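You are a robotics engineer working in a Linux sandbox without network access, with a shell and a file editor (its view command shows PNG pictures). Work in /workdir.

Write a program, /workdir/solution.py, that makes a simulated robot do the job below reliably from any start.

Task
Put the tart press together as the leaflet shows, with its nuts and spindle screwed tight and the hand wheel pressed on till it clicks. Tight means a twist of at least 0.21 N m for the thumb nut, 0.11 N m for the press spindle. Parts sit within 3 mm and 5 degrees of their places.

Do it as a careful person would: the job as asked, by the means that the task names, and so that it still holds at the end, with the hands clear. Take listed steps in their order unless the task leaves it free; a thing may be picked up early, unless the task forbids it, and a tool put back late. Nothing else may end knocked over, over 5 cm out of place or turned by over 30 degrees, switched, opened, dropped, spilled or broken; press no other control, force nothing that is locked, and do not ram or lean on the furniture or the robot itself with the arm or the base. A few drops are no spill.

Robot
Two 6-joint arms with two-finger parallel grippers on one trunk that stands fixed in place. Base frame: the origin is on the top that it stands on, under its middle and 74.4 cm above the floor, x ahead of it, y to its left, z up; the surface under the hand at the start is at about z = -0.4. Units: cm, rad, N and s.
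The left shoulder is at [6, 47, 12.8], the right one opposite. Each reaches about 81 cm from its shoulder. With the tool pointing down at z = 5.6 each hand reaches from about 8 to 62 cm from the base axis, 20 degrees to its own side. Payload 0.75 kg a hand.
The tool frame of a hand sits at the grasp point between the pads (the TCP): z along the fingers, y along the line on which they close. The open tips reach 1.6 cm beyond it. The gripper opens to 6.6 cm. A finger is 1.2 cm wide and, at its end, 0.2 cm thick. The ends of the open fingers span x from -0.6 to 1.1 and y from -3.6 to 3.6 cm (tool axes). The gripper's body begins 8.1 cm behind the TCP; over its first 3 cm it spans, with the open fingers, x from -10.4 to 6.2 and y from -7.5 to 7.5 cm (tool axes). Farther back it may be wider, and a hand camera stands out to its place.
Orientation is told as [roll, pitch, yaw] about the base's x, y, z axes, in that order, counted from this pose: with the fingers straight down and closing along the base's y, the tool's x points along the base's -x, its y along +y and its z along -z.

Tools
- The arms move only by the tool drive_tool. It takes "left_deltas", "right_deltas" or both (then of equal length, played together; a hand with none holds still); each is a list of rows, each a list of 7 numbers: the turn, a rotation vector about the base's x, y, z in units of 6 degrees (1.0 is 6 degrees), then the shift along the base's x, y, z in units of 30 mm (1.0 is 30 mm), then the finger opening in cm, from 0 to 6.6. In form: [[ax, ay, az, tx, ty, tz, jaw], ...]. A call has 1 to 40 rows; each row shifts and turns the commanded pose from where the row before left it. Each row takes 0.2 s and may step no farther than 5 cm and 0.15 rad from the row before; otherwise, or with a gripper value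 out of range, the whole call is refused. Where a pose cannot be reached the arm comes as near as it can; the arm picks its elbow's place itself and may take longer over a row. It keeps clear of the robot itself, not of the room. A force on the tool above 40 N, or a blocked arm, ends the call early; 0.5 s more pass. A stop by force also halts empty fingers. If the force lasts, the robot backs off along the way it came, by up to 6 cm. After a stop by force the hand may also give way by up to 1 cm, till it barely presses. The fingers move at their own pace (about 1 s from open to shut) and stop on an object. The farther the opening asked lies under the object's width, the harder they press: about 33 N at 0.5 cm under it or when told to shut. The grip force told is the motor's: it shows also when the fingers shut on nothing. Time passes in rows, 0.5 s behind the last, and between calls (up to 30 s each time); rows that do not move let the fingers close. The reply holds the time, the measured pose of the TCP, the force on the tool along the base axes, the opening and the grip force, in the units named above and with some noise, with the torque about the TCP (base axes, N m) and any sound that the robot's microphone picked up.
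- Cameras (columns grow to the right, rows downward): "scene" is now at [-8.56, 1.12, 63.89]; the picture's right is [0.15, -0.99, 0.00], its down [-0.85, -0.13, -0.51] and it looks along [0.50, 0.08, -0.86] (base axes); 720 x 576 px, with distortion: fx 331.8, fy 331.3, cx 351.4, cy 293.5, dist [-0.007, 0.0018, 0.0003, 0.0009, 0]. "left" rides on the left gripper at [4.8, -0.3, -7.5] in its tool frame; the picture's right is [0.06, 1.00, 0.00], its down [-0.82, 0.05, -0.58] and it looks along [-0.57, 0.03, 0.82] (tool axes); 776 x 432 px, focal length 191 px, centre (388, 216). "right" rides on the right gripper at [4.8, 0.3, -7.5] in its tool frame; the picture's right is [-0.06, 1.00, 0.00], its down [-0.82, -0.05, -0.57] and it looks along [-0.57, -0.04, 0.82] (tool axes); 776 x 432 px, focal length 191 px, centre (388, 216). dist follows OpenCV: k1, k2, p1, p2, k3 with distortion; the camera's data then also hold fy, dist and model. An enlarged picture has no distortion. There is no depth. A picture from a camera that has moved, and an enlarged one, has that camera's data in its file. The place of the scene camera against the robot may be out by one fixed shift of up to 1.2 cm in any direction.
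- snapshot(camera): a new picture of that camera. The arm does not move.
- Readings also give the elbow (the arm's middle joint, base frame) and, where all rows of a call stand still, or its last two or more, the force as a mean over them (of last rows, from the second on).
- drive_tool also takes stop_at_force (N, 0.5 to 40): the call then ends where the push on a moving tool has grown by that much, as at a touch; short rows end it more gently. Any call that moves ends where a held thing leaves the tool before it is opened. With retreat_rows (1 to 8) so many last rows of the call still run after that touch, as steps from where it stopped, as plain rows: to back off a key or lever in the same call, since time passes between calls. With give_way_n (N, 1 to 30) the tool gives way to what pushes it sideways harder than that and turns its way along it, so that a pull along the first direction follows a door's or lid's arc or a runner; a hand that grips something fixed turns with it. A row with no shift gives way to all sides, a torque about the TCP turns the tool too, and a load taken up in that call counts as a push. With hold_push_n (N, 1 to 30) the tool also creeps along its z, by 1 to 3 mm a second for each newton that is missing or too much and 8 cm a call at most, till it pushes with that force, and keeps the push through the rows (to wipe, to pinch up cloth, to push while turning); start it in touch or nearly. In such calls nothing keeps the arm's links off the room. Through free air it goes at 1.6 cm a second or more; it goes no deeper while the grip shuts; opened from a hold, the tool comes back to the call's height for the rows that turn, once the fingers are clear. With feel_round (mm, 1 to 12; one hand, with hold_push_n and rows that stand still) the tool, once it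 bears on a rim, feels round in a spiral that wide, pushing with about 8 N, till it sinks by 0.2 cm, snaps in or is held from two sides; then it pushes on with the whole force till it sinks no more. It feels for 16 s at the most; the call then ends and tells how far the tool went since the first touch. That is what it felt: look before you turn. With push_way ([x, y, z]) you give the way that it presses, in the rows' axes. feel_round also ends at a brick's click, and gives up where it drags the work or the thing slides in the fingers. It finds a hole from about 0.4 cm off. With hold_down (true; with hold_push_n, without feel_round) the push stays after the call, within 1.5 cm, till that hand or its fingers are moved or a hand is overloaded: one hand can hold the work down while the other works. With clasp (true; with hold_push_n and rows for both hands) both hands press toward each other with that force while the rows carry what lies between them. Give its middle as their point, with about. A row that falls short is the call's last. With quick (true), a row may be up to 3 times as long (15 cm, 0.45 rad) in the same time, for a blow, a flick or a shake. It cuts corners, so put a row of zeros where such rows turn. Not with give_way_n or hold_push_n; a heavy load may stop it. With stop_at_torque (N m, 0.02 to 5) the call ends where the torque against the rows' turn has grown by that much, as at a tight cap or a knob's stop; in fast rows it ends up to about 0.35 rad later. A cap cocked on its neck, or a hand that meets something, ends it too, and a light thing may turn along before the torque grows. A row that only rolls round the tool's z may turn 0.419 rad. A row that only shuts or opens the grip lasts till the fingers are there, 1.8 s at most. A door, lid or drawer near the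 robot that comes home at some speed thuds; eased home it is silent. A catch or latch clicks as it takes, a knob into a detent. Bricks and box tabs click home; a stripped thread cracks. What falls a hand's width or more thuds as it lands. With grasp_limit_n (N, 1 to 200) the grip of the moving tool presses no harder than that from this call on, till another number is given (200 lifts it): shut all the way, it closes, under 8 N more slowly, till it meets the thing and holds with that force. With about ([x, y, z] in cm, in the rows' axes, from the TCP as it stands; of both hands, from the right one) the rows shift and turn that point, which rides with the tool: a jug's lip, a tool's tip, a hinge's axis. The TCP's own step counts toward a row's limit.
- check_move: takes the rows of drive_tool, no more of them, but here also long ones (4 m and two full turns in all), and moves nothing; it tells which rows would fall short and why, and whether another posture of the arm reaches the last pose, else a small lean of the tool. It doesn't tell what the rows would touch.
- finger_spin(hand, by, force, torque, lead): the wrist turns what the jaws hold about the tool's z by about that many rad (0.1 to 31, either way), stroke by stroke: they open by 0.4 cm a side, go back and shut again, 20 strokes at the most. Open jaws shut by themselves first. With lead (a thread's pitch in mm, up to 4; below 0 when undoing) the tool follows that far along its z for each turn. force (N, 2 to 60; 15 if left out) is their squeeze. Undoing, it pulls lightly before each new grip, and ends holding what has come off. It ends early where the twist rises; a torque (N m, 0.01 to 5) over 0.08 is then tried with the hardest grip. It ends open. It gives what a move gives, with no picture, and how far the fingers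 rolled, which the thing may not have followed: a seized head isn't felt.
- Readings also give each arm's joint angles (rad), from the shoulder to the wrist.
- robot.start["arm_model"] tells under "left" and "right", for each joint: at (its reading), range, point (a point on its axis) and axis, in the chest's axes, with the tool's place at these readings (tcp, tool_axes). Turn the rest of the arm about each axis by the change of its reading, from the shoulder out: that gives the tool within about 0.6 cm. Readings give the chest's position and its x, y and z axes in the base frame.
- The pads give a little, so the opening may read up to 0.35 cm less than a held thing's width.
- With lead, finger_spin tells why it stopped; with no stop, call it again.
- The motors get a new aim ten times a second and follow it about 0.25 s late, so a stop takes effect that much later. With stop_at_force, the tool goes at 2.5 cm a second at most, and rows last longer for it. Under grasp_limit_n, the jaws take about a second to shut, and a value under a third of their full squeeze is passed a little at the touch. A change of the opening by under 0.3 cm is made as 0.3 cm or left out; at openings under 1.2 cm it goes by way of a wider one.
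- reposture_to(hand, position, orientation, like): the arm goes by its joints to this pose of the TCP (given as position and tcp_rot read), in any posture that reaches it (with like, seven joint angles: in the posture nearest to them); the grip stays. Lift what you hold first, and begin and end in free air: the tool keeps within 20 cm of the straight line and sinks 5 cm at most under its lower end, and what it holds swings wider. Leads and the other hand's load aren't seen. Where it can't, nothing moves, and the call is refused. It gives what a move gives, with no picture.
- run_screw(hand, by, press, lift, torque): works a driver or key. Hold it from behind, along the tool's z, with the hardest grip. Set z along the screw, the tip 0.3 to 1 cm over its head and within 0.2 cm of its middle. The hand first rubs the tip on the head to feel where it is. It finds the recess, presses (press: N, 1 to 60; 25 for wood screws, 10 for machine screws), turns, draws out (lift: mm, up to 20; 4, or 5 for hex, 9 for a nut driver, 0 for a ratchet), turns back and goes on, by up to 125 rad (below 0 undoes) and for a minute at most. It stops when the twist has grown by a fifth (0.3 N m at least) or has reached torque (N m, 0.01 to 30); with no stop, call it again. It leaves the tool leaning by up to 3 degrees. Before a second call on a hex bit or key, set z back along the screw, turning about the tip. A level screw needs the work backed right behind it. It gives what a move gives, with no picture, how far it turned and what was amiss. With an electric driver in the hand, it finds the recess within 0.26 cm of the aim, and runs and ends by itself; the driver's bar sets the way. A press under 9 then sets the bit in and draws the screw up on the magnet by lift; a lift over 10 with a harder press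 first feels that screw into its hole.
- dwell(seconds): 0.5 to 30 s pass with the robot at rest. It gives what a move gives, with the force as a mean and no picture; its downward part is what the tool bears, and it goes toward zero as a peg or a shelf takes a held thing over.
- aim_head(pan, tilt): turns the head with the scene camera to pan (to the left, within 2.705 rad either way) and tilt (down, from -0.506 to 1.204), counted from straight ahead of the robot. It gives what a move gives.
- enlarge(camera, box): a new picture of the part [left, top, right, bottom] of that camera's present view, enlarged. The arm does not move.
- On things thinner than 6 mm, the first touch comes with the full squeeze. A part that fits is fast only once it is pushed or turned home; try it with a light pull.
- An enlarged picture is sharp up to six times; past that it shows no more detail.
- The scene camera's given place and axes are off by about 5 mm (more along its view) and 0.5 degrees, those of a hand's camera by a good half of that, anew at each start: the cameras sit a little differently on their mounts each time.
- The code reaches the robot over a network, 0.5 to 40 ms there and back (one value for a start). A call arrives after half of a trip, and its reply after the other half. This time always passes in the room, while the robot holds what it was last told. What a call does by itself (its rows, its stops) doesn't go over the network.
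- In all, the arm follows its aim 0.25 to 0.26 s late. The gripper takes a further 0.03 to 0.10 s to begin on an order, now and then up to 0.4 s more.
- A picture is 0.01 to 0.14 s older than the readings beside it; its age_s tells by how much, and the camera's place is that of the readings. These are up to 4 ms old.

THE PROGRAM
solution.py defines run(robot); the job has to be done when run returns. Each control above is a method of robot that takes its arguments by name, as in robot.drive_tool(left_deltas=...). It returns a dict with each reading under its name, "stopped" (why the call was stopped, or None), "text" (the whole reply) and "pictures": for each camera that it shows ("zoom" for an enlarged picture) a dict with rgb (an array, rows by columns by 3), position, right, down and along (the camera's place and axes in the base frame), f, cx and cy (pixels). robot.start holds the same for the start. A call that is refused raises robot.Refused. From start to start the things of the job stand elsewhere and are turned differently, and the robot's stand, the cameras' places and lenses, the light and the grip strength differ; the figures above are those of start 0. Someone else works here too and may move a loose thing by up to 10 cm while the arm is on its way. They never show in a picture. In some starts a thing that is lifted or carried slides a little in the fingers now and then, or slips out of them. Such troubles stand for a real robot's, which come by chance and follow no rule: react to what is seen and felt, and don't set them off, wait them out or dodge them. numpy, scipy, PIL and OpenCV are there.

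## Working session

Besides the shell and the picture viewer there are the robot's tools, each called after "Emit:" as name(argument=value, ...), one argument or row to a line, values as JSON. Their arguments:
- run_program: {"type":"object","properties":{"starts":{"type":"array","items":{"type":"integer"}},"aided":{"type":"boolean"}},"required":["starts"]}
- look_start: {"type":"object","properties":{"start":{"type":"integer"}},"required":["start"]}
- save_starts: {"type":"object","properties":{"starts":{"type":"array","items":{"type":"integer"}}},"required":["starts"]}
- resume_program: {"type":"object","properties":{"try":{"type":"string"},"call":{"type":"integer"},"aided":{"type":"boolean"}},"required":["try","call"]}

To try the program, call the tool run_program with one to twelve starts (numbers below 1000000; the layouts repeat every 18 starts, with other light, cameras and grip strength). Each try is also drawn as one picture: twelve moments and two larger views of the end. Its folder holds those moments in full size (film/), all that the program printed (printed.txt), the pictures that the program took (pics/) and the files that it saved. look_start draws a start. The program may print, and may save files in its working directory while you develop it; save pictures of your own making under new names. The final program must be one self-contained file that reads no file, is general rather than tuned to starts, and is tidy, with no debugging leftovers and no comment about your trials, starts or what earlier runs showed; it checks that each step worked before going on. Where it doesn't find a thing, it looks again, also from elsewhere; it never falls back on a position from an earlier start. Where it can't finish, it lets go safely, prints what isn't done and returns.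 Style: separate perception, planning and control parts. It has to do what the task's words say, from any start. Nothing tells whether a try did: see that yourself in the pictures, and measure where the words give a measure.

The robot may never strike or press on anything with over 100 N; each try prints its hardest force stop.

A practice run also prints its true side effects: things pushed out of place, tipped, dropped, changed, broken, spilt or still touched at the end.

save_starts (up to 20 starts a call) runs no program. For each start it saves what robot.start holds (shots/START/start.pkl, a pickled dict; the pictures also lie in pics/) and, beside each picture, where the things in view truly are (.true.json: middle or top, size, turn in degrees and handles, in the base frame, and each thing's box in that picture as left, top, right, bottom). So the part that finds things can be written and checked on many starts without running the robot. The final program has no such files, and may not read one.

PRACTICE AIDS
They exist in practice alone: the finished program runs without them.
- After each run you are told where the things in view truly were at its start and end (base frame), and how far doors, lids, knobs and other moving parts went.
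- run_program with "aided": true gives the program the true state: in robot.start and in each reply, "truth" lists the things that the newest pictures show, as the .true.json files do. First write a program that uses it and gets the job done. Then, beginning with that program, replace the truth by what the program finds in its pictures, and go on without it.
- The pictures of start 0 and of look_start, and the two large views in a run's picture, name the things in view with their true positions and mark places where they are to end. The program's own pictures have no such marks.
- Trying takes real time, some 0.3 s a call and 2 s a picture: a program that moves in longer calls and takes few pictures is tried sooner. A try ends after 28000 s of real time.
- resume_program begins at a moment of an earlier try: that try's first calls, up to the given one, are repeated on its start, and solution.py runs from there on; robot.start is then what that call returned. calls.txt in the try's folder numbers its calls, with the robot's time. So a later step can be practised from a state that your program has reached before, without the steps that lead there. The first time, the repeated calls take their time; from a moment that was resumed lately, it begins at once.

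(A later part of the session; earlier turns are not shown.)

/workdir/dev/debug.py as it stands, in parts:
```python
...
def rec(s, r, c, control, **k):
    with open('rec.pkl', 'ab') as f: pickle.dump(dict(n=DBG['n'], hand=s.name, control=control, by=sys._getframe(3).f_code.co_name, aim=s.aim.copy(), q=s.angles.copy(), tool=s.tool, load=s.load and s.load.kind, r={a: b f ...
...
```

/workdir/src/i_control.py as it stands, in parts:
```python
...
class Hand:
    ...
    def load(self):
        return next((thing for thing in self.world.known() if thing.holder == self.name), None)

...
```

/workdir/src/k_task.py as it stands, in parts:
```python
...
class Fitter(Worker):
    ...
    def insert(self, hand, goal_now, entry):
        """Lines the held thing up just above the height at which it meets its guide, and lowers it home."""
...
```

```bash
cd /workdir && cat src/f_world.py src/g_detect.py
```

```text
# ======================================================================
# Perception: where things, hands and cameras truly are
# ======================================================================

class Linked:
    """A pose, and how its twist depends on the world's unknowns."""

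    def __init__(self, frame, slopes):
        self.pose, self.slopes = frame, slopes

    def then(self, step):
        return Linked(self.pose @ step, adjoint(inverse(step)) @ self.slopes)

    def seen_from(self, other):
        step = inverse(other.pose) @ self.pose
        return Linked(step, self.slopes - adjoint(inverse(step)) @ other.slopes)


class Thing:
    """A part of the kit.  Its holder is the table (None), a hand's name or the base; its place is where it is fitted."""

    def __init__(self, kind, slot):
        self.kind, self.shape, self.slot = kind, SHAPES[kind], slot
        self.holder, self.local, self.known, self.place = None, np.eye(4), False, None


class World:
    """One Kalman filter over the poses of all things and the errors of arms and cameras.

    Its axes are those of the base frame, but the table's top is at z = 0.
    """

    WOBBLE = np.array([0.05, 0.05, 0.05, 0.002, 0.002, 0.002])
    SEEN = 0.45

    def __init__(self, start):
        self.arms = {hand: Arm(start, hand) for hand in HANDS}
        self.angles = {hand: self.arms[hand].read(start) for hand in HANDS}
        self.openings = {hand: start[hand + "_grip_width"] for hand in HANDS}
        self.mounts = {hand: inverse(read_tool(start, hand)) @ Picture(hand, start["pictures"][hand]).stated
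                       for hand in HANDS}
        spreads = {"stand": (0, 0, 0.8, 0, 0, 0), "head": (0.7, 0.7, 0.7, 0, 0, 0),
                   ("mount", "scene"): (0.4, 0.4, 0.7, 0.008, 0.008, 0.008)}
        for hand in HANDS:
            spreads["foot", hand] = (0.3, 0.3, 0.3, 0.005, 0.005, 0)
            spreads["offsets", hand] = np.radians([1.0, 1.2, 1.2, 3.0, 2.0, 2.5])
            spreads["sag", hand] = np.radians([0.1, 0.6, 0.6, 0.5, 0.5, 0.1])
            spreads["wobble", hand] = self.WOBBLE
            spreads["mount", hand] = (0.18, 0.18, 0.28, 0.005, 0.005, 0.005)
        kinds = [kind for kind, count in COUNTS.items() for _ in range(count)]
        slots = [slice(6 * i, 6 * i + 6) for i in range(len(spreads) + len(kinds))]
        self.slots = dict(zip(spreads, slots))
        self.things = [Thing(kind, slot) for kind, slot in zip(kinds, slots[len(spreads):])]
        self.base, self.block = self.of_kind("base")[0], self.of_kind("block")[0]
        self.covariance = np.diag(np.r_[np.concatenate(list(spreads.values())), np.zeros(6 * len(kinds))] ** 2)
        self.mean = np.zeros(len(self.covariance))

    def of_kind(self, kind):
        return [thing for thing in self.things if thing.kind == kind]

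    def known(self):
        return [thing for thing in self.things if thing.known]

    # ---- poses

    def _table(self):
        return Linked(np.eye(4), np.zeros((6, len(self.mean))))

    def _erring(self, linked, slot):
        result = linked.then(nudged(np.eye(4), self.mean[slot]))
        result.slopes[:, slot] += np.eye(6)
        return result

    def _stand(self):
        return self._erring(self._table().then(pose(0.5 * UP)), self.slots["stand"])

    def _foot(self, hand):
        shoulder = self.arms[hand].shoulder
        return self._erring(self._stand().then(pose(shoulder)), self.slots["foot", hand]).then(pose(-shoulder))

    def _loads(self, hand, angles):
        """For each joint, what its error grows with."""
        return np.r_[angles[0], self.arms[hand].levers(angles)[1:5], angles[5]]

    def _joint_errors(self, hand, angles):
        return self.mean[self.slots["offsets", hand]] + self.mean[self.slots["sag", hand]] * self._loads(hand, angles)

    def _tool(self, hand, angles):
        true = angles + self._joint_errors(hand, angles)
        frame = self.arms[hand].forward(true)
        result = self._foot(hand).then(frame)
        slopes = (frame[:3, :3].T @ self.arms[hand].jacobian(true).reshape(2, 3, 6)).reshape(6, 6)
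        result.slopes[:, self.slots["offsets", hand]] += slopes
        result.slopes[:, self.slots["sag", hand]] += slopes * self._loads(hand, angles)
        return self._erring(result, self.slots["wobble", hand])

    def _camera(self, picture):
        if picture.camera == "scene":
            stated = self._erring(self._stand(), self.slots["head"]).then(picture.stated)
        else:
            stated = self._tool(picture.camera, self.angles[picture.camera]).then(self.mounts[picture.camera])
        return self._erring(stated, self.slots["mount", picture.camera])

    def _link(self, body):
        if body is None:
            return self._table()
        if body in HANDS:
            return self._tool(body, self.angles[body])
        return self._erring(self._link(body.holder).then(body.local), body.slot)

    def pose(self, body):
        """The pose of a thing, or of a hand's tool."""
        return self._link(body).pose

    def camera(self, picture):
        return self._camera(picture).pose

    def foot(self, hand):
        return self._foot(hand).pose

    def kinematics(self, hand):
        """The arm with its errors as they are now known."""
        return TrueArm(self.arms[hand], self.foot(hand), functools.partial(self._joint_errors, hand),
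                       nudged(np.eye(4), self.mean[self.slots["wobble", hand]]))

    def doubt(self, body, other=None):
        """The standard deviations of one body's twist as seen from another."""
        slopes = self._link(body).seen_from(self._link(other)).slopes
        return np.sqrt(np.maximum(np.diag(slopes @ self.covariance @ slopes.T), 0))

    # ---- events

    def arm_moved(self, hand, angles, opening):
        kept = np.exp(-np.abs(angles - self.angles[hand]).sum())
        slot = self.slots["wobble", hand]
        self.mean[slot] *= kept
        self.covariance[slot] *= kept
        self.covariance[:, slot] *= kept
        self.covariance[slot, slot] += np.diag(self.WOBBLE ** 2 * (1 - kept ** 2))
        self.angles[hand], self.openings[hand] = angles, opening

    def put(self, thing, holder, frame, spread):
        """Starts afresh on a thing that is believed to be at the given pose."""
        thing.local, thing.holder, thing.known = inverse(self.pose(holder)) @ frame, holder, True
        self.mean[thing.slot] = self.covariance[thing.slot] = self.covariance[:, thing.slot] = 0
        self.loosen(thing, spread)

    def forget(self, thing):
        thing.holder, thing.known, thing.place = None, False, None

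    def loosen(self, thing, spread):
        """Allows that a thing has shifted and turned by so much, in its holder's axes."""
        axes = np.kron(np.eye(2), thing.local[:3, :3])
        self.covariance[thing.slot, thing.slot] += axes.T @ np.diag(np.square(spread)) @ axes

    # ---- pictures

    def robot_pieces(self, hand):
        """The corners of convex pieces that enclose an arm."""
        tool = self.pose(hand)
        shoulder, _, elbow, wrist = self.kinematics(hand).joints(self.angles[hand])[:4]
        return ([carried(tool, box_corners(*box)) for box in BODY_BOXES]
                + [beam_corners(shoulder, elbow, 3.0), beam_corners(elbow, wrist, 3.5),
                   box_corners((-6.5, -6.5, -10), (6.5, 6.5, 3)) + shoulder])

    def cover_robot(self, picture):
        back = inverse(self.camera(picture))
        for box in TRUNK_BOXES:
            picture.cover(carried(back, box_corners(*box)), 0)
        for hand in HANDS:
            pieces = [carried(self.pose(hand), piece) for piece in finger_pieces(self.openings[hand])]
            for piece in pieces + (self.robot_pieces(hand) if hand != picture.camera else []):
                picture.cover(carried(back, piece), 0.012 if hand == picture.camera else 0.006)

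    def shown_edges(self, picture, shape, frame, but=None, most=300):
        """The edges of a shape at some pose that the picture can show, and their share of all that face it."""
        camera = self.camera(picture)
        seen = inverse(camera) @ frame
        eye, middle = inverse(seen)[:3, 3], carried(seen, shape.middle)
        leeway = picture.size / 2 + 2 * shape.bound * picture.focal / max(middle[2] - shape.bound, 0.1)
        if middle[2] < -shape.bound or (np.abs(picture.pixels(middle) - picture.size / 2) > leeway).any():
            return np.zeros((0, 11)), 0.0
        edges = shape.edges(eye, float(np.clip(5 * np.linalg.norm(middle) / picture.focal, 0.02 * shape.bound + 0.06, 1)))
        lifted = edges[:, :3] + 0.05 * edges[:, 6:9]
        facing = ~shape.hides(lifted, eye)
        edges, lifted = edges[facing], carried(frame, lifted[facing])
        points = carried(seen, edges[:, :3])
        shown = picture.cells(picture.pixels(points))[2] & (points[:, 2] > 2.5)
        for other in self.known():
            if other is not but and shown.any():
                back = inverse(self.pose(other))
                shown[shown] = ~other.shape.hides(carried(back, lifted[shown]), carried(back, camera[:3, 3]))
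        share = edges[shown, 9].sum() / max(edges[:, 9].sum(), 1)
        edges = edges[shown]
        return edges[np.linspace(0, len(edges) - 1, min(most, len(edges))).astype(int)], share

    def fit_fingers(self, picture):
        """Finds how a hand's camera sits from the fingers in its picture, which must not be covered yet."""
        hand = picture.camera
        return self._fit(picture, {hand: finger_edges(self.openings[hand])}, True)[hand]

    def fit(self, picture, things, search=True, most=10):
        """Corrects the estimate by a picture.  Tells for each thing in view what share of its edges was met."""
        shown = {thing: self.shown_edges(picture, thing.shape, self.pose(thing), thing)[0] for thing in things}
        ranked = sorted(shown, key=lambda thing: -shown[thing][:, 9].sum())[:most]
        shown = {thing: shown[thing] for thing in ranked if shown[thing][:, 9].sum() >= 8}
        return self._fit(picture, shown, search) if shown else {}

    def _fit(self, picture, shown, search):
        prior, bodies = self.mean.copy(), list(shown)
        parts = [slice(7 * i, 7 * i + 7) for i in range(len(bodies))]
        play = np.concatenate([[0.012] * 3 + [0.012 / (10 if body in HANDS else body.shape.bound)] * 3 + [0.6]
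                               for body in bodies]) ** 2
        own, met = np.zeros(len(play)), np.ones(len(bodies))
        rounds = [None] * search + [(4.0, 2.8, 2.0), (1.6, 1.1, 0.7, 0.4, 0.2), (0.3, 0.0, 0.0)]
        for doubts in rounds:
            camera = self._camera(picture)
            links = [self._link(body).seen_from(camera) for body in bodies]
            slopes = np.concatenate([np.pad(link.slopes, ((0, 1), (0, 0))) for link in links])
            gain = self.covariance @ slopes.T
            spread = slopes @ gain + np.diag(play)
            outlines = [Outline(picture, nudged(link.pose, own[part][:6]), shown[body])
                        for body, link, part in zip(bodies, links, parts)]
            now = slopes @ (self.mean - prior) + own
            drawn = now * (np.arange(len(now)) % 7 < 6)
            if doubts is None:
                pull = coarse_match(picture, outlines, spread)
            else:
                trusted = met >= self.SEEN * (doubts is rounds[-1])
                for outline in outlines:
                    outline.probe(picture, 2 * doubts[0] + 2)
                for doubt in doubts:
                    stiffness, force = np.zeros_like(spread), np.zeros(len(now))
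                    for i in np.flatnonzero(trusted):
                        part = parts[i]
                        stiffness[part, part], force[part], met[i] = outlines[i].pull((now - drawn)[part], doubt)
                    softness = np.linalg.inv(np.eye(len(now)) + stiffness @ spread)
                    pull = softness @ (force + stiffness @ now)
                    now = spread @ pull
            self.mean, own = prior + gain @ pull, play * pull
        self.covariance -= gain @ softness @ stiffness @ gain.T
        self.covariance = (self.covariance + self.covariance.T) / 2
        for thing in self.things:
            thing.local = nudged(thing.local, self.mean[thing.slot])
            self.mean[thing.slot] = 0
        return dict(zip(bodies, met))


def coarse_match(picture, outlines, spread):
    """Tries the three ways in which the outlines may be farthest off.  Gives the best as a pull on the spread."""
    values, vectors = np.linalg.eigh(spread)
    root = vectors * np.sqrt(values)
    flow = np.concatenate([outline.flow @ root[7 * i:7 * i + 6] for i, outline in enumerate(outlines)])
    _, sizes, ways = np.linalg.svd(flow.reshape(-1, len(root)) / np.sqrt(len(flow)), full_matrices=False)
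    if sizes[0] < 2.0:
        return np.zeros(len(root))
    step = max(2.0, np.cbrt(np.prod(6.4 * sizes[:3]) / 12000), sizes[0] / 10)
    counts = np.floor(3.2 * sizes[:3] / step)
    grid = np.array(list(itertools.product(*[np.arange(-n, n + 1) * step / size for n, size in zip(counts, sizes)])))
    grid = grid[np.linalg.norm(grid, axis=1) < 3.7]
    some = slice(None, None, 1 + len(flow) // 300)
    pixels, normals, weights = (np.concatenate([getattr(outline, name) for outline in outlines])[some]
                                for name in ("pixels", "normals", "weights"))
    moves = (flow[some] @ ways[:3].T).astype(np.float32)
    row, column, shown = picture.cells(pixels.astype(np.float32) + np.einsum("nij,gj->gni", moves, grid.astype(np.float32)))
    layers = picture.edge_layers(int(np.clip(max(0.8 * step, np.linalg.norm(sizes[3:])), 2, 7)))
    scores = np.where(shown, layers[layer_of(normals), row, column], 40) @ weights / weights.sum() / 255
    best = grid[np.argmax(scores - 0.006 * (grid ** 2).sum(1))]
    return vectors @ (best @ ways[:3] / np.sqrt(values))


# ======================================================================
# Perception: finding things and free room on the table
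# ======================================================================

MAP_LOW, MAP_SIZE = np.array([-40.0, -90.0]), (135, 200)
MAP_CELLS = np.stack([*np.mgrid[:MAP_SIZE[0], :MAP_SIZE[1]], np.zeros(MAP_SIZE)], -1) + np.r_[MAP_LOW, 0]
FINE_SHIFTS = np.mgrid[-4:5, -4:5, :1].reshape(3, -1).T * 0.17


def map_index(points):
    cells = np.clip(np.rint(points[..., :2] - MAP_LOW).astype(int), 0, np.array(MAP_SIZE) - 1)
    return cells[..., 0], cells[..., 1]


def morphed(mask, operation, radius):
    return cv2.morphologyEx(mask.astype(np.uint8), operation, disc(radius)) > 0


def within(points, low, high):
    return ((points[..., :len(low)] >= low) & (points[..., :len(low)] <= high)).all(-1)


@functools.lru_cache(maxsize=None)
def sketch(shape, direction):
    """A few of the edges that a shape shows from afar."""
    eye = 50 * unit(np.array(direction) + 0.01)
    edges = shape.edges(eye, 0.35 + 0.08 * shape.bound)
    return edges[~shape.hides(edges[:, :3] + 0.05 * edges[:, 6:9], eye)]


class Find:
    def __init__(self, kind, frame, score):
        self.kind, self.pose, self.score = kind, frame, score
        self.skin = carried(frame, SHAPES[kind].skin)

    def overlaps(self, skin):
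        near = cKDTree(skin).query(self.skin, distance_upper_bound=0.6)[0] < 0.6
        return near.sum() > 0.25 * min(len(skin), len(self.skin))


class View:
    """A picture in which things are looked for on the table: first by colour, then by their edges."""

    GOOD_SCORE = 0.6

    def __init__(self, world, picture):
        self.world, self.picture = world, picture
        self.layers = functools.lru_cache(picture.edge_layers)
        self._refresh()
        logs = np.log(cv2.GaussianBlur(picture.rgb, (0, 0), 1.2).astype(np.float32) + 10)
        red, green, blue = cv2.split(logs - self._table_tone(logs))
        light, warm, tint = (red + green + blue) / 3, red - blue, np.abs(red + blue - 2 * green)
        shade = np.clip(-light, 0, 1)
        contrast = cv2.morphologyEx(light, cv2.MORPH_GRADIENT, disc(3))
        plain = (warm > -1.1) & (tint < 0.45) & (light > -1.3)
        pale = plain & ((warm < -0.07) | (light > 0.15))
        self.masks = {
            "green": (red - green < -0.3) & (green - blue > -0.45) & (green > -1.3),
            "blue": (green - blue < -0.35) & (warm < -0.75) & (blue > -0.6),
            "yellow": (green - blue > 0.4) & (red - green < 0.7) & (red > -1.2),
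            "red": red - green > 0.55,
            "dark": np.maximum(red, green) < -0.5,
            "brown": (warm > -0.1) & (light < -0.15) | (warm > 0.12),
            "pale": pale,
            "metal": pale | plain & (contrast > 0.2) & (warm < 0.25),
            "printed": morphed(contrast > 0.3, cv2.MORPH_DILATE, 8),
            "table": (light > -0.75) & (light < 0.25) & (warm > -0.15) & (warm < 0.13 + 1.1 * shade)
            & (tint < 0.09 + 0.3 * shade) & (contrast < 0.25),
            "foreign": (contrast > 0.3) | (tint > 0.4) | (light < -0.9)}

    def _refresh(self):
        """Takes up what the world has learnt about the camera and the things in view."""
        self.back = inverse(self.world.camera(self.picture))
        self.projection = np.r_[np.c_[self.picture.focal * np.eye(2), self.picture.centre], [UP]] @ self.back[:3]
        self.free = np.pad((~self.taken(0.3) & (self.picture.covered == 0))[2:-2, 2:-2], 2)

    def _flat_cells(self, points):
        if not points.size:
            return np.zeros(points.shape[:-1], int)
        pixels = cv2.perspectiveTransform(points.reshape(-1, 1, 3).astype(np.float32), self.projection)
        column, row = (np.clip(pixels[..., i] + 0.5, 0, self.picture.size[i] - 1).astype(np.int32) for i in (0, 1))
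        return (row * int(self.picture.size[0]) + column).reshape(points.shape[:-1])

    def cells(self, points):
        seen = carried(self.back, points)
        row, column, shown = self.picture.cells(self.picture.pixels(seen))
        return row, column, shown & (seen[..., 2] > 2.5)

    def _table_tone(self, logs):
        """The colour of the bare table at each pixel, followed outward from the middle of the work place."""
        row, column, shown = self.cells(MAP_CELLS)
        colours = cv2.blur(logs, (5, 5))[row, column]
        inner = shown & within(MAP_CELLS, (0, -30), (50, 55))
        if inner.sum() < 50:
            return np.median(logs, (0, 1))
        tone = np.broadcast_to(np.median(colours[inner], 0), colours.shape)
        for _ in range(12):
            off = colours - tone
            light = off.mean(2, keepdims=True)
            weights = inner * np.exp(-(light[..., 0] / 0.25) ** 2 - (((off - light) / 0.06) ** 2).sum(2))
            sums = cv2.GaussianBlur(np.dstack([colours * weights[..., None], weights]), (0, 0), 4)
            tone = (sums[..., :3] + 1e-4 * tone) / (sums[..., 3:] + 1e-4)
            inner = shown & morphed(morphed(weights > 0.3, cv2.MORPH_OPEN, 1), cv2.MORPH_DILATE, 6)
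        ground = np.array([[0, 1, MAP_LOW[0]], [1, 0, MAP_LOW[1]], [0, 0, 0], [0, 0, 1]])
        return cv2.warpPerspective(tone.astype(np.float32), self.projection @ ground,
                                   tuple(map(int, self.picture.size)), borderMode=cv2.BORDER_REPLICATE)

    def taken(self, margin):
        """The pixels that show known things."""
        mask = np.zeros(self.picture.rgb.shape[:2], np.uint8)
        for thing in self.world.known():
            frame = self.back @ self.world.pose(thing)
            for solid in thing.shape.solids:
                points = carried(frame, solid.skin(2.0))
                points = points[points[:, 2] > 2.5]
                if len(points):
                    hull = cv2.convexHull(self.picture.pixels(points).astype(np.int32))
                    cv2.fillConvexPoly(mask, hull, 1)
                    cv2.polylines(mask, [hull], True, 1, 1 + int(2 * margin * self.picture.focal / points[:, 2].mean()))
        return mask > 0

    def find(self, things, rests_of, low=(-12, -60), high=(80, 95)):
        """The poses of as many of the things as are found between two corners, in the rests that rests_of gives."""
        self._refresh()
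        finds = [find for kind in dict.fromkeys(thing.kind for thing in things) for rest in rests_of(kind)
                 for find in self._candidates(kind, rest, low, high) if find.score > self.GOOD_SCORE]
        skins, found = [carried(self.world.pose(thing), thing.shape.skin) for thing in self.world.known()], {}
        for find in sorted(finds, key=lambda find: -find.score):
            waiting = [thing for thing in things if thing.kind == find.kind and thing not in found]
            if waiting and not any(find.overlaps(skin) for skin in skins):
                found[waiting[0]] = find
                skins.append(find.skin)
        return found

    def _share(self, points, mask):
        cells = self._flat_cells(points)
        shown = self.free.take(cells)
        return (mask.take(cells) & shown).sum(-1) / np.maximum(shown.sum(-1), 0.3 * points.shape[-2])

    def _candidates(self, kind, rest, low, high):
        shape, mask = SHAPES[kind], self.masks[COLOURS[kind]]
        step, yaws, tipped = 0.5 + 0.01 * shape.bound, np.zeros(1), abs(rest[2, 2]) < 0.99
        if kind == "leaflet":
            yaws, low, high = np.arange(-0.3, 0.31, 0.03), (35, -20), (75, 60)
        elif tipped or not shape.round:
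            yaws = np.arange(0, np.pi * (1 + tipped), 0.7 / shape.bound)
        probes = carried(rest, shape.skin[np.random.default_rng(0).permutation(len(shape.skin))[:24]])
        middle = carried(rest, shape.middle)
        inside, outside = probes - 0.25 * unit(probes - middle), probes + 3.5 * unit((probes - middle) * (1, 3, 0))
        row, column, shown = self.cells(MAP_CELLS + middle)
        coloured = morphed(mask & self.free, cv2.MORPH_OPEN, 3)[row, column] & shown
        places = np.mgrid[low[0]:high[0]:step, low[1]:high[1]:step, :1].reshape(3, -1).T
        places = places[morphed(coloured, cv2.MORPH_DILATE, 1 + int(shape.bound / 2))[map_index(places)]]
        tries = []
        for yaw in yaws:
            turn = about_z(yaw).T
            kept = places[self._share(places[:, None] + inside[:6] @ turn, mask) > 0.3]
            shares = (self._share(kept[:, None] + inside @ turn, mask)
                      - 0.6 * self._share(kept[:, None] + outside @ turn, mask) * (kind != "leaflet"))
            kept, shares = kept[shares > 0.33], shares[shares > 0.33]
            patches = np.floor(kept[:, :2] / 30) @ (1, 100)
            for patch in np.unique(patches):
                chosen = np.flatnonzero(patches == patch)
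                chosen = chosen[np.argsort(-shares[chosen])[:800]]
                group, centre = kept[chosen], kept[chosen].mean(0)
                scores = (self._edge_scores(shape, upright(centre, yaw) @ rest, group - centre, [0], 5)[0]
                          + 0.4 * shares[chosen])
                for _ in range(4):
                    best = np.argmax(scores)
                    tries.append((scores[best], upright(group[best], yaw) @ rest))
                    scores = scores - 9 * (np.linalg.norm(group - group[best], axis=1) < 2)
        turns, finer = np.array([0, -0.25, 0.25, -0.5, 0.5])[:1 + 4 * (len(yaws) > 1)] / shape.bound, []
        for _, frame in sorted(tries, key=lambda entry: -entry[0])[:10 + len(yaws)]:
            scores = self._edge_scores(shape, frame, FINE_SHIFTS, turns, 2)
            turn, shift = np.unravel_index(np.argmax(scores), scores.shape)
            finer.append((scores.max(), pose(frame[:3, 3] + FINE_SHIFTS[shift], about_z(turns[turn]) @ frame[:3, :3])))
        for _, frame in sorted(finer, key=lambda entry: -entry[0])[:7]:
            frame, score = self._settle(shape, frame)
            colour, table = (self._share(carried(frame @ inverse(rest), points), self.masks[name])
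                             for points, name in ((inside, COLOURS[kind]), (outside, "table")))
            yield Find(kind, frame, score - 0.6 * max(0.65 - colour, 0) - 0.2 * max(0.5 - table, 0))

    def _edge_scores(self, shape, frame, shifts, turns, slack):
        """For each turn and shift of a pose: how many of the shape's edges have their like nearby."""
        edges = sketch(shape, tuple(np.rint(4 * unit(inverse(self.back @ frame)[:3, 3]))))
        layer = layer_of(Outline(self.picture, self.back @ frame, edges).normals)
        points = np.array([edges[:, :3] @ (about_z(turn) @ frame[:3, :3]).T for turn in turns]) + frame[:3, 3]
        cells = self._flat_cells(points.astype(np.float32)[:, None] + shifts.astype(np.float32)[:, None])
        values = np.where(self.free.take(cells), self.layers(slack).take(cells + layer * self.free.size), 90)
        return values @ edges[:, 9] / edges[:, 9].sum() / 255

    def _settle(self, shape, frame):
        """Slides a shape on the table till its edges fit.  Gives its pose and how well they do."""
        height, score = frame[2, 3], 0.0
        for doubts in ((2.0, 1.6, 1.2), (0.9, 0.6, 0.4, 0.2)):
            edges, share = self.world.shown_edges(self.picture, shape, frame, most=200)
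            if edges[:, 9].sum() < 8:
                return frame, 0.0
            outline = Outline(self.picture, self.back @ frame, edges)
            outline.probe(self.picture, 2 * doubts[0] + 2)
            ways = np.diag([0, 0, 0, 0, 0, 0, 0.6])
            ways[:6, :6] = np.kron(np.eye(2), frame[:3, :3].T) * (1, 1, 0.04 * shape.bound, 0.01, 0.01, 0.2)
            change = np.zeros(7)
            for doubt in doubts:
                stiffness, force, _ = outline.pull(ways @ change, doubt)
                change += np.linalg.solve(ways.T @ stiffness @ ways + np.eye(7), ways.T @ force - change)
            change = ways @ change
            frame = nudged(frame, change[:6])
            row, column, _ = self.picture.cells(outline.pixels + outline.flow @ change[:6])
            aligned = np.average(self.layers(1)[layer_of(outline.normals), row, column], weights=outline.weights) / 255
            score = (outline.clearness(change) + aligned) / 2 - 0.4 * max(0.6 - share, 0)
        ray = frame[:3, 3] - inverse(self.back)[:3, 3]
        return shifted(frame, ray * (height - frame[2, 3]) / ray[2]), score + 0.008 * min(shape.bound, 15)

    def terrain(self):
        """For each cell of the map: how high anything foreign may stand there, and whether it is bare table."""
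        self._refresh()
        row, column, shown = self.cells(MAP_CELLS)
        taken = self.taken(1.0)[row, column]
        bare = morphed(self.masks["table"], cv2.MORPH_ERODE, 2)[row, column] & shown & ~taken
        labels = cv2.connectedComponents(morphed(bare, cv2.MORPH_OPEN, 1).astype(np.uint8), connectivity=4)[1]
        table = (labels > 0) & np.isin(labels, labels[within(MAP_CELLS, (5, -30), (45, 55))])
        places = np.concatenate([MAP_CELLS[table]] + [carried(self.world.pose(thing), thing.shape.skin) + 4
                                                     for thing in self.world.known()])
        axes = self.world.pose(self.world.of_kind("leaflet")[0])[:3, :2]
        outside = (MAP_CELLS @ axes - (places @ axes).max(0)).max(2)
        own = np.any([within(MAP_CELLS, arm.shoulder[:2] - 14, arm.shoulder[:2] + 14)
                      for arm in self.world.arms.values()], 0)
        open_ground = shown & ~taken & ~own & (MAP_CELLS[..., 0] > 8) & (outside < -5)
        foreign = morphed(self.masks["foreign"], cv2.MORPH_DILATE, 4)[row, column] & open_ground
        rising = morphed(morphed(foreign, cv2.MORPH_CLOSE, 3) & open_ground & ~table, cv2.MORPH_OPEN, 1)
        heights, eye = 100.0 * (outside > 3), inverse(self.back)[:3, 3]
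        for height in range(1, 28):
            heights[rising] = height
            rising &= ~table[map_index(eye + (MAP_CELLS - eye) * eye[2] / (eye[2] - height))]
        inside = cv2.fillConvexPoly(np.zeros(MAP_SIZE, np.uint8), cv2.convexHull(np.argwhere(table)[:, ::-1].copy()), 1)
        return heights, (inside > 0) & (heights == 0) & (table | taken)
```

```bash
cd /workdir && cat dev/x3.py dev/xh.py; sed -n 150,221p src/b_shapes.py
```

```text
def show(f, hand, tag, zoom=1.6):
    r = f.robot.enlarge(camera=hand.name, box=[194, 60, 582, 276]); os.makedirs('ov', exist_ok=True)
    cv2.imwrite(f"ov/{DBG['n']:04d}.jpg", r['pictures']['zoom']['rgb'][..., ::-1]); log('PIC', tag)
def state(f, hand, tag):
    r = hand.reply; n = hand.name
    log(tag, told(inverse(f.world.pose(f.world.base)) @ hand.tool), 'q6', round(hand.angles[5], 2), 'w', hand.opening, r[n + '_ft_force'], r[n + '_wrist_torque'], np.round((hand.aim - hand.angles) * 1e3).astype(int))

def truth(f, hand, name):
    r = f.robot.snapshot(camera=hand.name); t = r.get('truth', [])
    t = t.get('things', t) if isinstance(t, dict) else t
    log('   TRUE', [(a['centre'], a['yaw'], a['tilt'], a['foot_top_z']) for a in t if name in a['name'] and a['centre'][2] > 8])

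def experiment(f):
    w = f.world
    for h in f.hands.values(): h.aim = h.angles + h.lags(h.angles)[0]
    step = Step("nut", PILLARS, "base", 15.65, STUD_TOP, STUD_TOP, 0); x = PILLARS[0]
    goal = f.goal(step, x); thing = w.of_kind('nut')[0]
    pl = Planner(w, f.terrain, thing)
    f.take(thing, pl.first_grasp(w.pose(thing), goal, 0.0)); hand = f.hands[thing.holder]
    f.bring_over(hand, f.goal(step, x)); entry = 1.05; hand.roll(-2.35); state(f, hand, 'rolled'); f.check_hold(hand)
    f.glide(hand, raised(f.tool_for(hand, f.goal(step, x).pose), 2.4))
    f.descend(hand, f.tool_for(hand, f.goal(step, x).pose), thing.local[:3, 3], entry + 0.9); f.check_hold(hand)
    log('held', told(thing.local)); tool = f.tool_for(hand, f.goal(step, x).pose); foot = thing.local[:3, 3]
    f.descend(hand, tool, foot, entry)
    f.descend(hand, tool, foot, -0.6, 0.0); state(f, hand, 'down'); save(f); truth(f, hand, 'nut')
    for a in (-0.8, 0.8, 2.35): hand.roll(a); state(f, hand, 'roll')
    w.put(thing, w.base, w.pose(w.base) @ pose((-9.7, 0, 16.3)), (0.01, 0.01, 0.2, 0.003, 0.003, 0))
    for k in range(9):
        hand.set_jaw(4.0)
        hand.roll(-2.35); state(f, hand, 'back')
        f.sees(hand, thing, (0.0, 0.0, 0.15, 0.0, 0.0, 0)); log('nut', told(thing.local)); truth(f, hand, 'nut')
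        hand.set_jaw(0.0, 8); save(f)
        s = hand.roll(2.35, np.clip(hand.tool[2, 3] - (thing.local[2, 3] + 2.0) + 0.11, 0, 0.25), 0.3, stop_at_torque=0.12)
        state(f, hand, 'roll')
        if s or thing.local[2, 3] < 15.6: break
    truth(f, hand, 'nut'); save(f); hand.set_jaw(4.0); hand.roll(-0.5); hand.set_jaw(0, 200); state(f, hand, 'shut')
    for i in range(14):
        hand.roll(hand.aim[5] + 0.03); state(f, hand, 'tight')
        if hand.twist > 0.45: break
    truth(f, hand, 'nut'); hand.relax(); hand.set_jaw(4.0); f.sees(hand, thing, (0.0, 0.0, 0.15, 0.0, 0.0, 0)); log('nut', told(thing.local)); thing.place = -9.7
    f.glide(hand, raised(hand.tool, 3)); save(f)
def show(f, hand, tag, zoom=1.6):
    r = f.robot.enlarge(camera=hand.name, box=[194, 60, 582, 276]); os.makedirs('ov', exist_ok=True)
    cv2.imwrite(f"ov/{DBG['n']:04d}.jpg", r['pictures']['zoom']['rgb'][..., ::-1]); log('PIC', tag)
def state(f, hand, tag):
    r = hand.reply; n = hand.name
    log(tag, told(inverse(f.world.pose(f.world.base)) @ hand.tool), 'q6', round(hand.angles[5], 2), 'w', hand.opening, r[n + '_ft_force'], r[n + '_wrist_torque'], np.round((hand.aim - hand.angles) * 1e3).astype(int))

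def truth(f, hand, name):
    r = f.robot.snapshot(camera=hand.name); t = r.get('truth', [])
    t = t.get('things', t) if isinstance(t, dict) else t
    log('   TRUE', [(a['centre'], a['yaw'], a['tilt'], a['foot_top_z']) for a in t if name in a['name'] and a['centre'][2] > 8])
                         for point in np.linspace(a, b, int(np.linalg.norm(b - a) / max(spacing, 1.5)))])

    def hides(self, points, eye):
        points, eye = carried(inverse(self.frame), points), carried(inverse(self.frame), eye)
        crossing = points + (eye - points) * points[:, :1] / (points[:, :1] - eye[0] + 1e-9)
        return ((points[:, 0] * eye[0] < 0) & (np.abs(crossing[:, 1]) < self.width / 2)
                & (crossing[:, 2] > 0) & (crossing[:, 2] < self.length))

    def skin(self, spacing):
        return carried(self.frame, list(itertools.product(
            [0], np.linspace(-self.width / 2, self.width / 2, int(self.width / spacing)),
            np.linspace(0, self.length, int(self.length / spacing)))))


CREASE_WEIGHT = 0.3


def edge_rows(points, tangents, faces, eye, rough=0.0, creases=True):
    """Rows for an edge between two faces.  Outlines weigh more than creases."""
    shown = sum(((eye - points) * face).sum(1) > 0 for face in faces)
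    weights = np.array([0.0, 1.0, CREASE_WEIGHT * creases])[shown]
    return np.column_stack([points, tangents, unit(faces[0] + faces[1]), weights, rough + 0 * weights])[weights > 0]


class Shape:
    """A rigid thing made of lathes and slabs, standing on z = 0."""

    def __init__(self, *solids):
        self.solids = solids
        skin = np.concatenate([solid.skin(0.7) for solid in solids])
        self.skin = skin[np.unique(np.round(skin / 0.35), axis=0, return_index=True)[1]]
        self.height = float(skin[:, 2].max())
        self.radius = float(np.hypot(skin[:, 0], skin[:, 1]).max())
        self.middle = UP * self.height / 2
        self.bound = float(np.linalg.norm(skin - self.middle, axis=1).max())
        self.round = all(isinstance(solid, Lathe) for solid in solids)

    def rests(self):
        """The poses in which it can lie on a table with its middle over the origin; the first is upright."""
        hull = cv2.approxPolyDP(cv2.convexHull(self.skin[:, 1:].astype(np.float32)), 0.06, True)[:, 0]
        balance, rests = self.skin[:, 1:].mean(0), [np.eye(4)]
        for a, b in zip(hull, np.roll(hull, -1, 0)):
            along = unit(b - a)
            roll = np.arctan2(along[1], along[0])
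            if (roll > 0.3 or roll < -3.1) and (b - a) @ along > 0.7 and min((balance - a) @ along, (b - balance) @ along) > -0.4:
                turn = rotation((-roll, 0, 0))
                rests.append(pose((0, -turn[1] @ self.middle, -(self.skin @ turn[2]).min()), turn))
        return sorted(rests, key=lambda rest: -rest[2, 2])

    def edges(self, eye, spacing):
        return np.concatenate([solid.edges(eye, spacing) for solid in self.solids])

    def hides(self, points, eye):
        ray = eye - points
        t = np.clip(((self.middle - points) * ray).sum(1) / (ray * ray).sum(1), 0, 1)
        near = np.flatnonzero(np.linalg.norm(points + t[:, None] * ray - self.middle, axis=1) < self.bound)
        hidden = np.zeros(len(points), bool)
        for solid in self.solids:
            if len(near):
                hit = solid.hides(points[near], eye)
                hidden[near[hit]] = True
                near = near[~hit]
        return hidden


def bore(x, radius, low, high, chamfer):
    """The wall of a hole with chamfered mouths."""
    return Lathe([(radius + chamfer, high), (radius, high - chamfer), (radius, low + chamfer),
                  (radius + chamfer, low)], x)
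```

```bash
cd /workdir && grep -h ' ! ' runs/0*/log.txt | cut -c1-330 | tail -12; python - <<'E'
import pickle
d=pickle.load(open('runs/017_start4/st/first.pkl','rb'))['start']
print(d['arm_model']['left']['range']); print([k for k in d])
import sys; sys.path.insert(0,'dev')
f=open('runs/023_start4/rec.pkl','rb'); r=pickle.load(f); print(r['r']['text'])
E
```

```text
172|231   ! drive_tool {} stopped in row 4 (left hand): the force on the tool passed its limit at 40 N (the readings are from after the stop); the commanded pose is now the measured one {"left joints allow a turn about the tool's z of": [2.793, -3.142], 'stops so far': '1, the hardest at 40 N'} 
187|259 ! drive_tool {} stopped in row 6 (right hand): the held thing left the tool; the commanded pose is now the measured one {} 
752|984 ! finger_spin {'hand': 'left', 'by': 6.28, 'lead': 1.5, 'torque': 0.3} None {'fingers rolled': 3.683, 'strokes': 5} 
754|1014 ! finger_spin {'hand': 'left', 'by': 6.28, 'lead': 1.5, 'torque': 0.3} the arm has no room for the strokes {'fingers rolled': 0.227, 'strokes': 3} 
756|1053 ! finger_spin {'hand': 'left', 'by': 6.28, 'lead': 1.5, 'torque': 0.3} None {'fingers rolled': 6.283, 'strokes': 4} 
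758|1114 ! finger_spin {'hand': 'left', 'by': 6.28, 'lead': 1.5, 'torque': 0.3} None {'fingers rolled': 5.829, 'strokes': 7} 
34|72 ! drive_tool {} stopped in row 3 (left hand): the force on the tool passed its limit at 49 N (the readings are from after the stop); the commanded pose is now the measured one {'stops so far': '1, the hardest at 49 N'} 
32|56 ! drive_tool {} stopped in row 10 (left hand): the arm was blocked (arm near the robot's body); the commanded pose is now the measured one {'stops so far': 1} 
70|102 ! drive_tool {} stopped in row 3 (left hand): the force on the tool passed its limit at 43 N (the readings are from after the stop); the commanded pose is now the measured one {'stops so far': '1, the hardest at 43 N'} 
808|1009 ! drive_tool {'stop_at_torque': 0.12} stopped in row 3 (left hand): the torque grew by the amount asked; the commanded pose is now the measured one {} 
[[-3.05433, 3.05433], [-1.81514, 1.22173], [0.0, 0.0], [0.03491, 3.10669], [-3.05433, 3.05433], [-1.8326, 2.19911], [-3.05433, 3.05433]]
['stopped', 'text', 'time_s', 'left_position', 'left_tcp_rot', 'left_ft_force', 'left_wrist_torque', 'left_grip_width', 'left_grip_force', 'left_joint angles', 'left_elbow', 'right_position', 'right_tcp_rot', 'right_ft_force', 'right_wrist_torque', 'right_grip_width', 'right_grip_force', 'right_joint angles', 'right_elbow', 'chest position', 'chest axes', 'head pan, tilt', 'pictures', 'arm_model']
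time_s: 894.4
left_position: [41.01, 19.1, 4.51]
left_tcp_rot: [-0.051, 0.05, -0.656]
left_ft_force: [3.7, -1.3, 4.5]
left_wrist_torque: [0.17, 0.3, -0.07]
left_grip_width: 4.25
left_grip_force: 0.0
left_joint angles: [0.651, 0.457, 0.0, 1.548, 0.054, 1.189, -0.028]
left_elbow: [20.8, 35.7, 37.09]
right_position: [-17.56, -26.39, 21.8]
right_tcp_rot: [-0.073, -0.016, 2.503]
right_ft_force: [5.7, -3.6, -1.8]
right_wrist_torque: [-0.2, -0.14, 0.0]
right_grip_width: 6.59
right_grip_force: 0.1
right_joint angles: [2.47, -0.164, 0.0, 1.791, -0.073, 1.497, -0.028]
right_elbow: [5.2, -46.4, 43.41]
left joints allow a turn about the tool's z of: [2.967, -2.967]
chest position: [-0.0, 0.0, 12.79]
chest axes: [[1.0, 0.0, 0.0], [0.0, 1.0, 0.0], [0.0, 0.0, 1.0]]
head pan, tilt: [0.298, 1.019]
```

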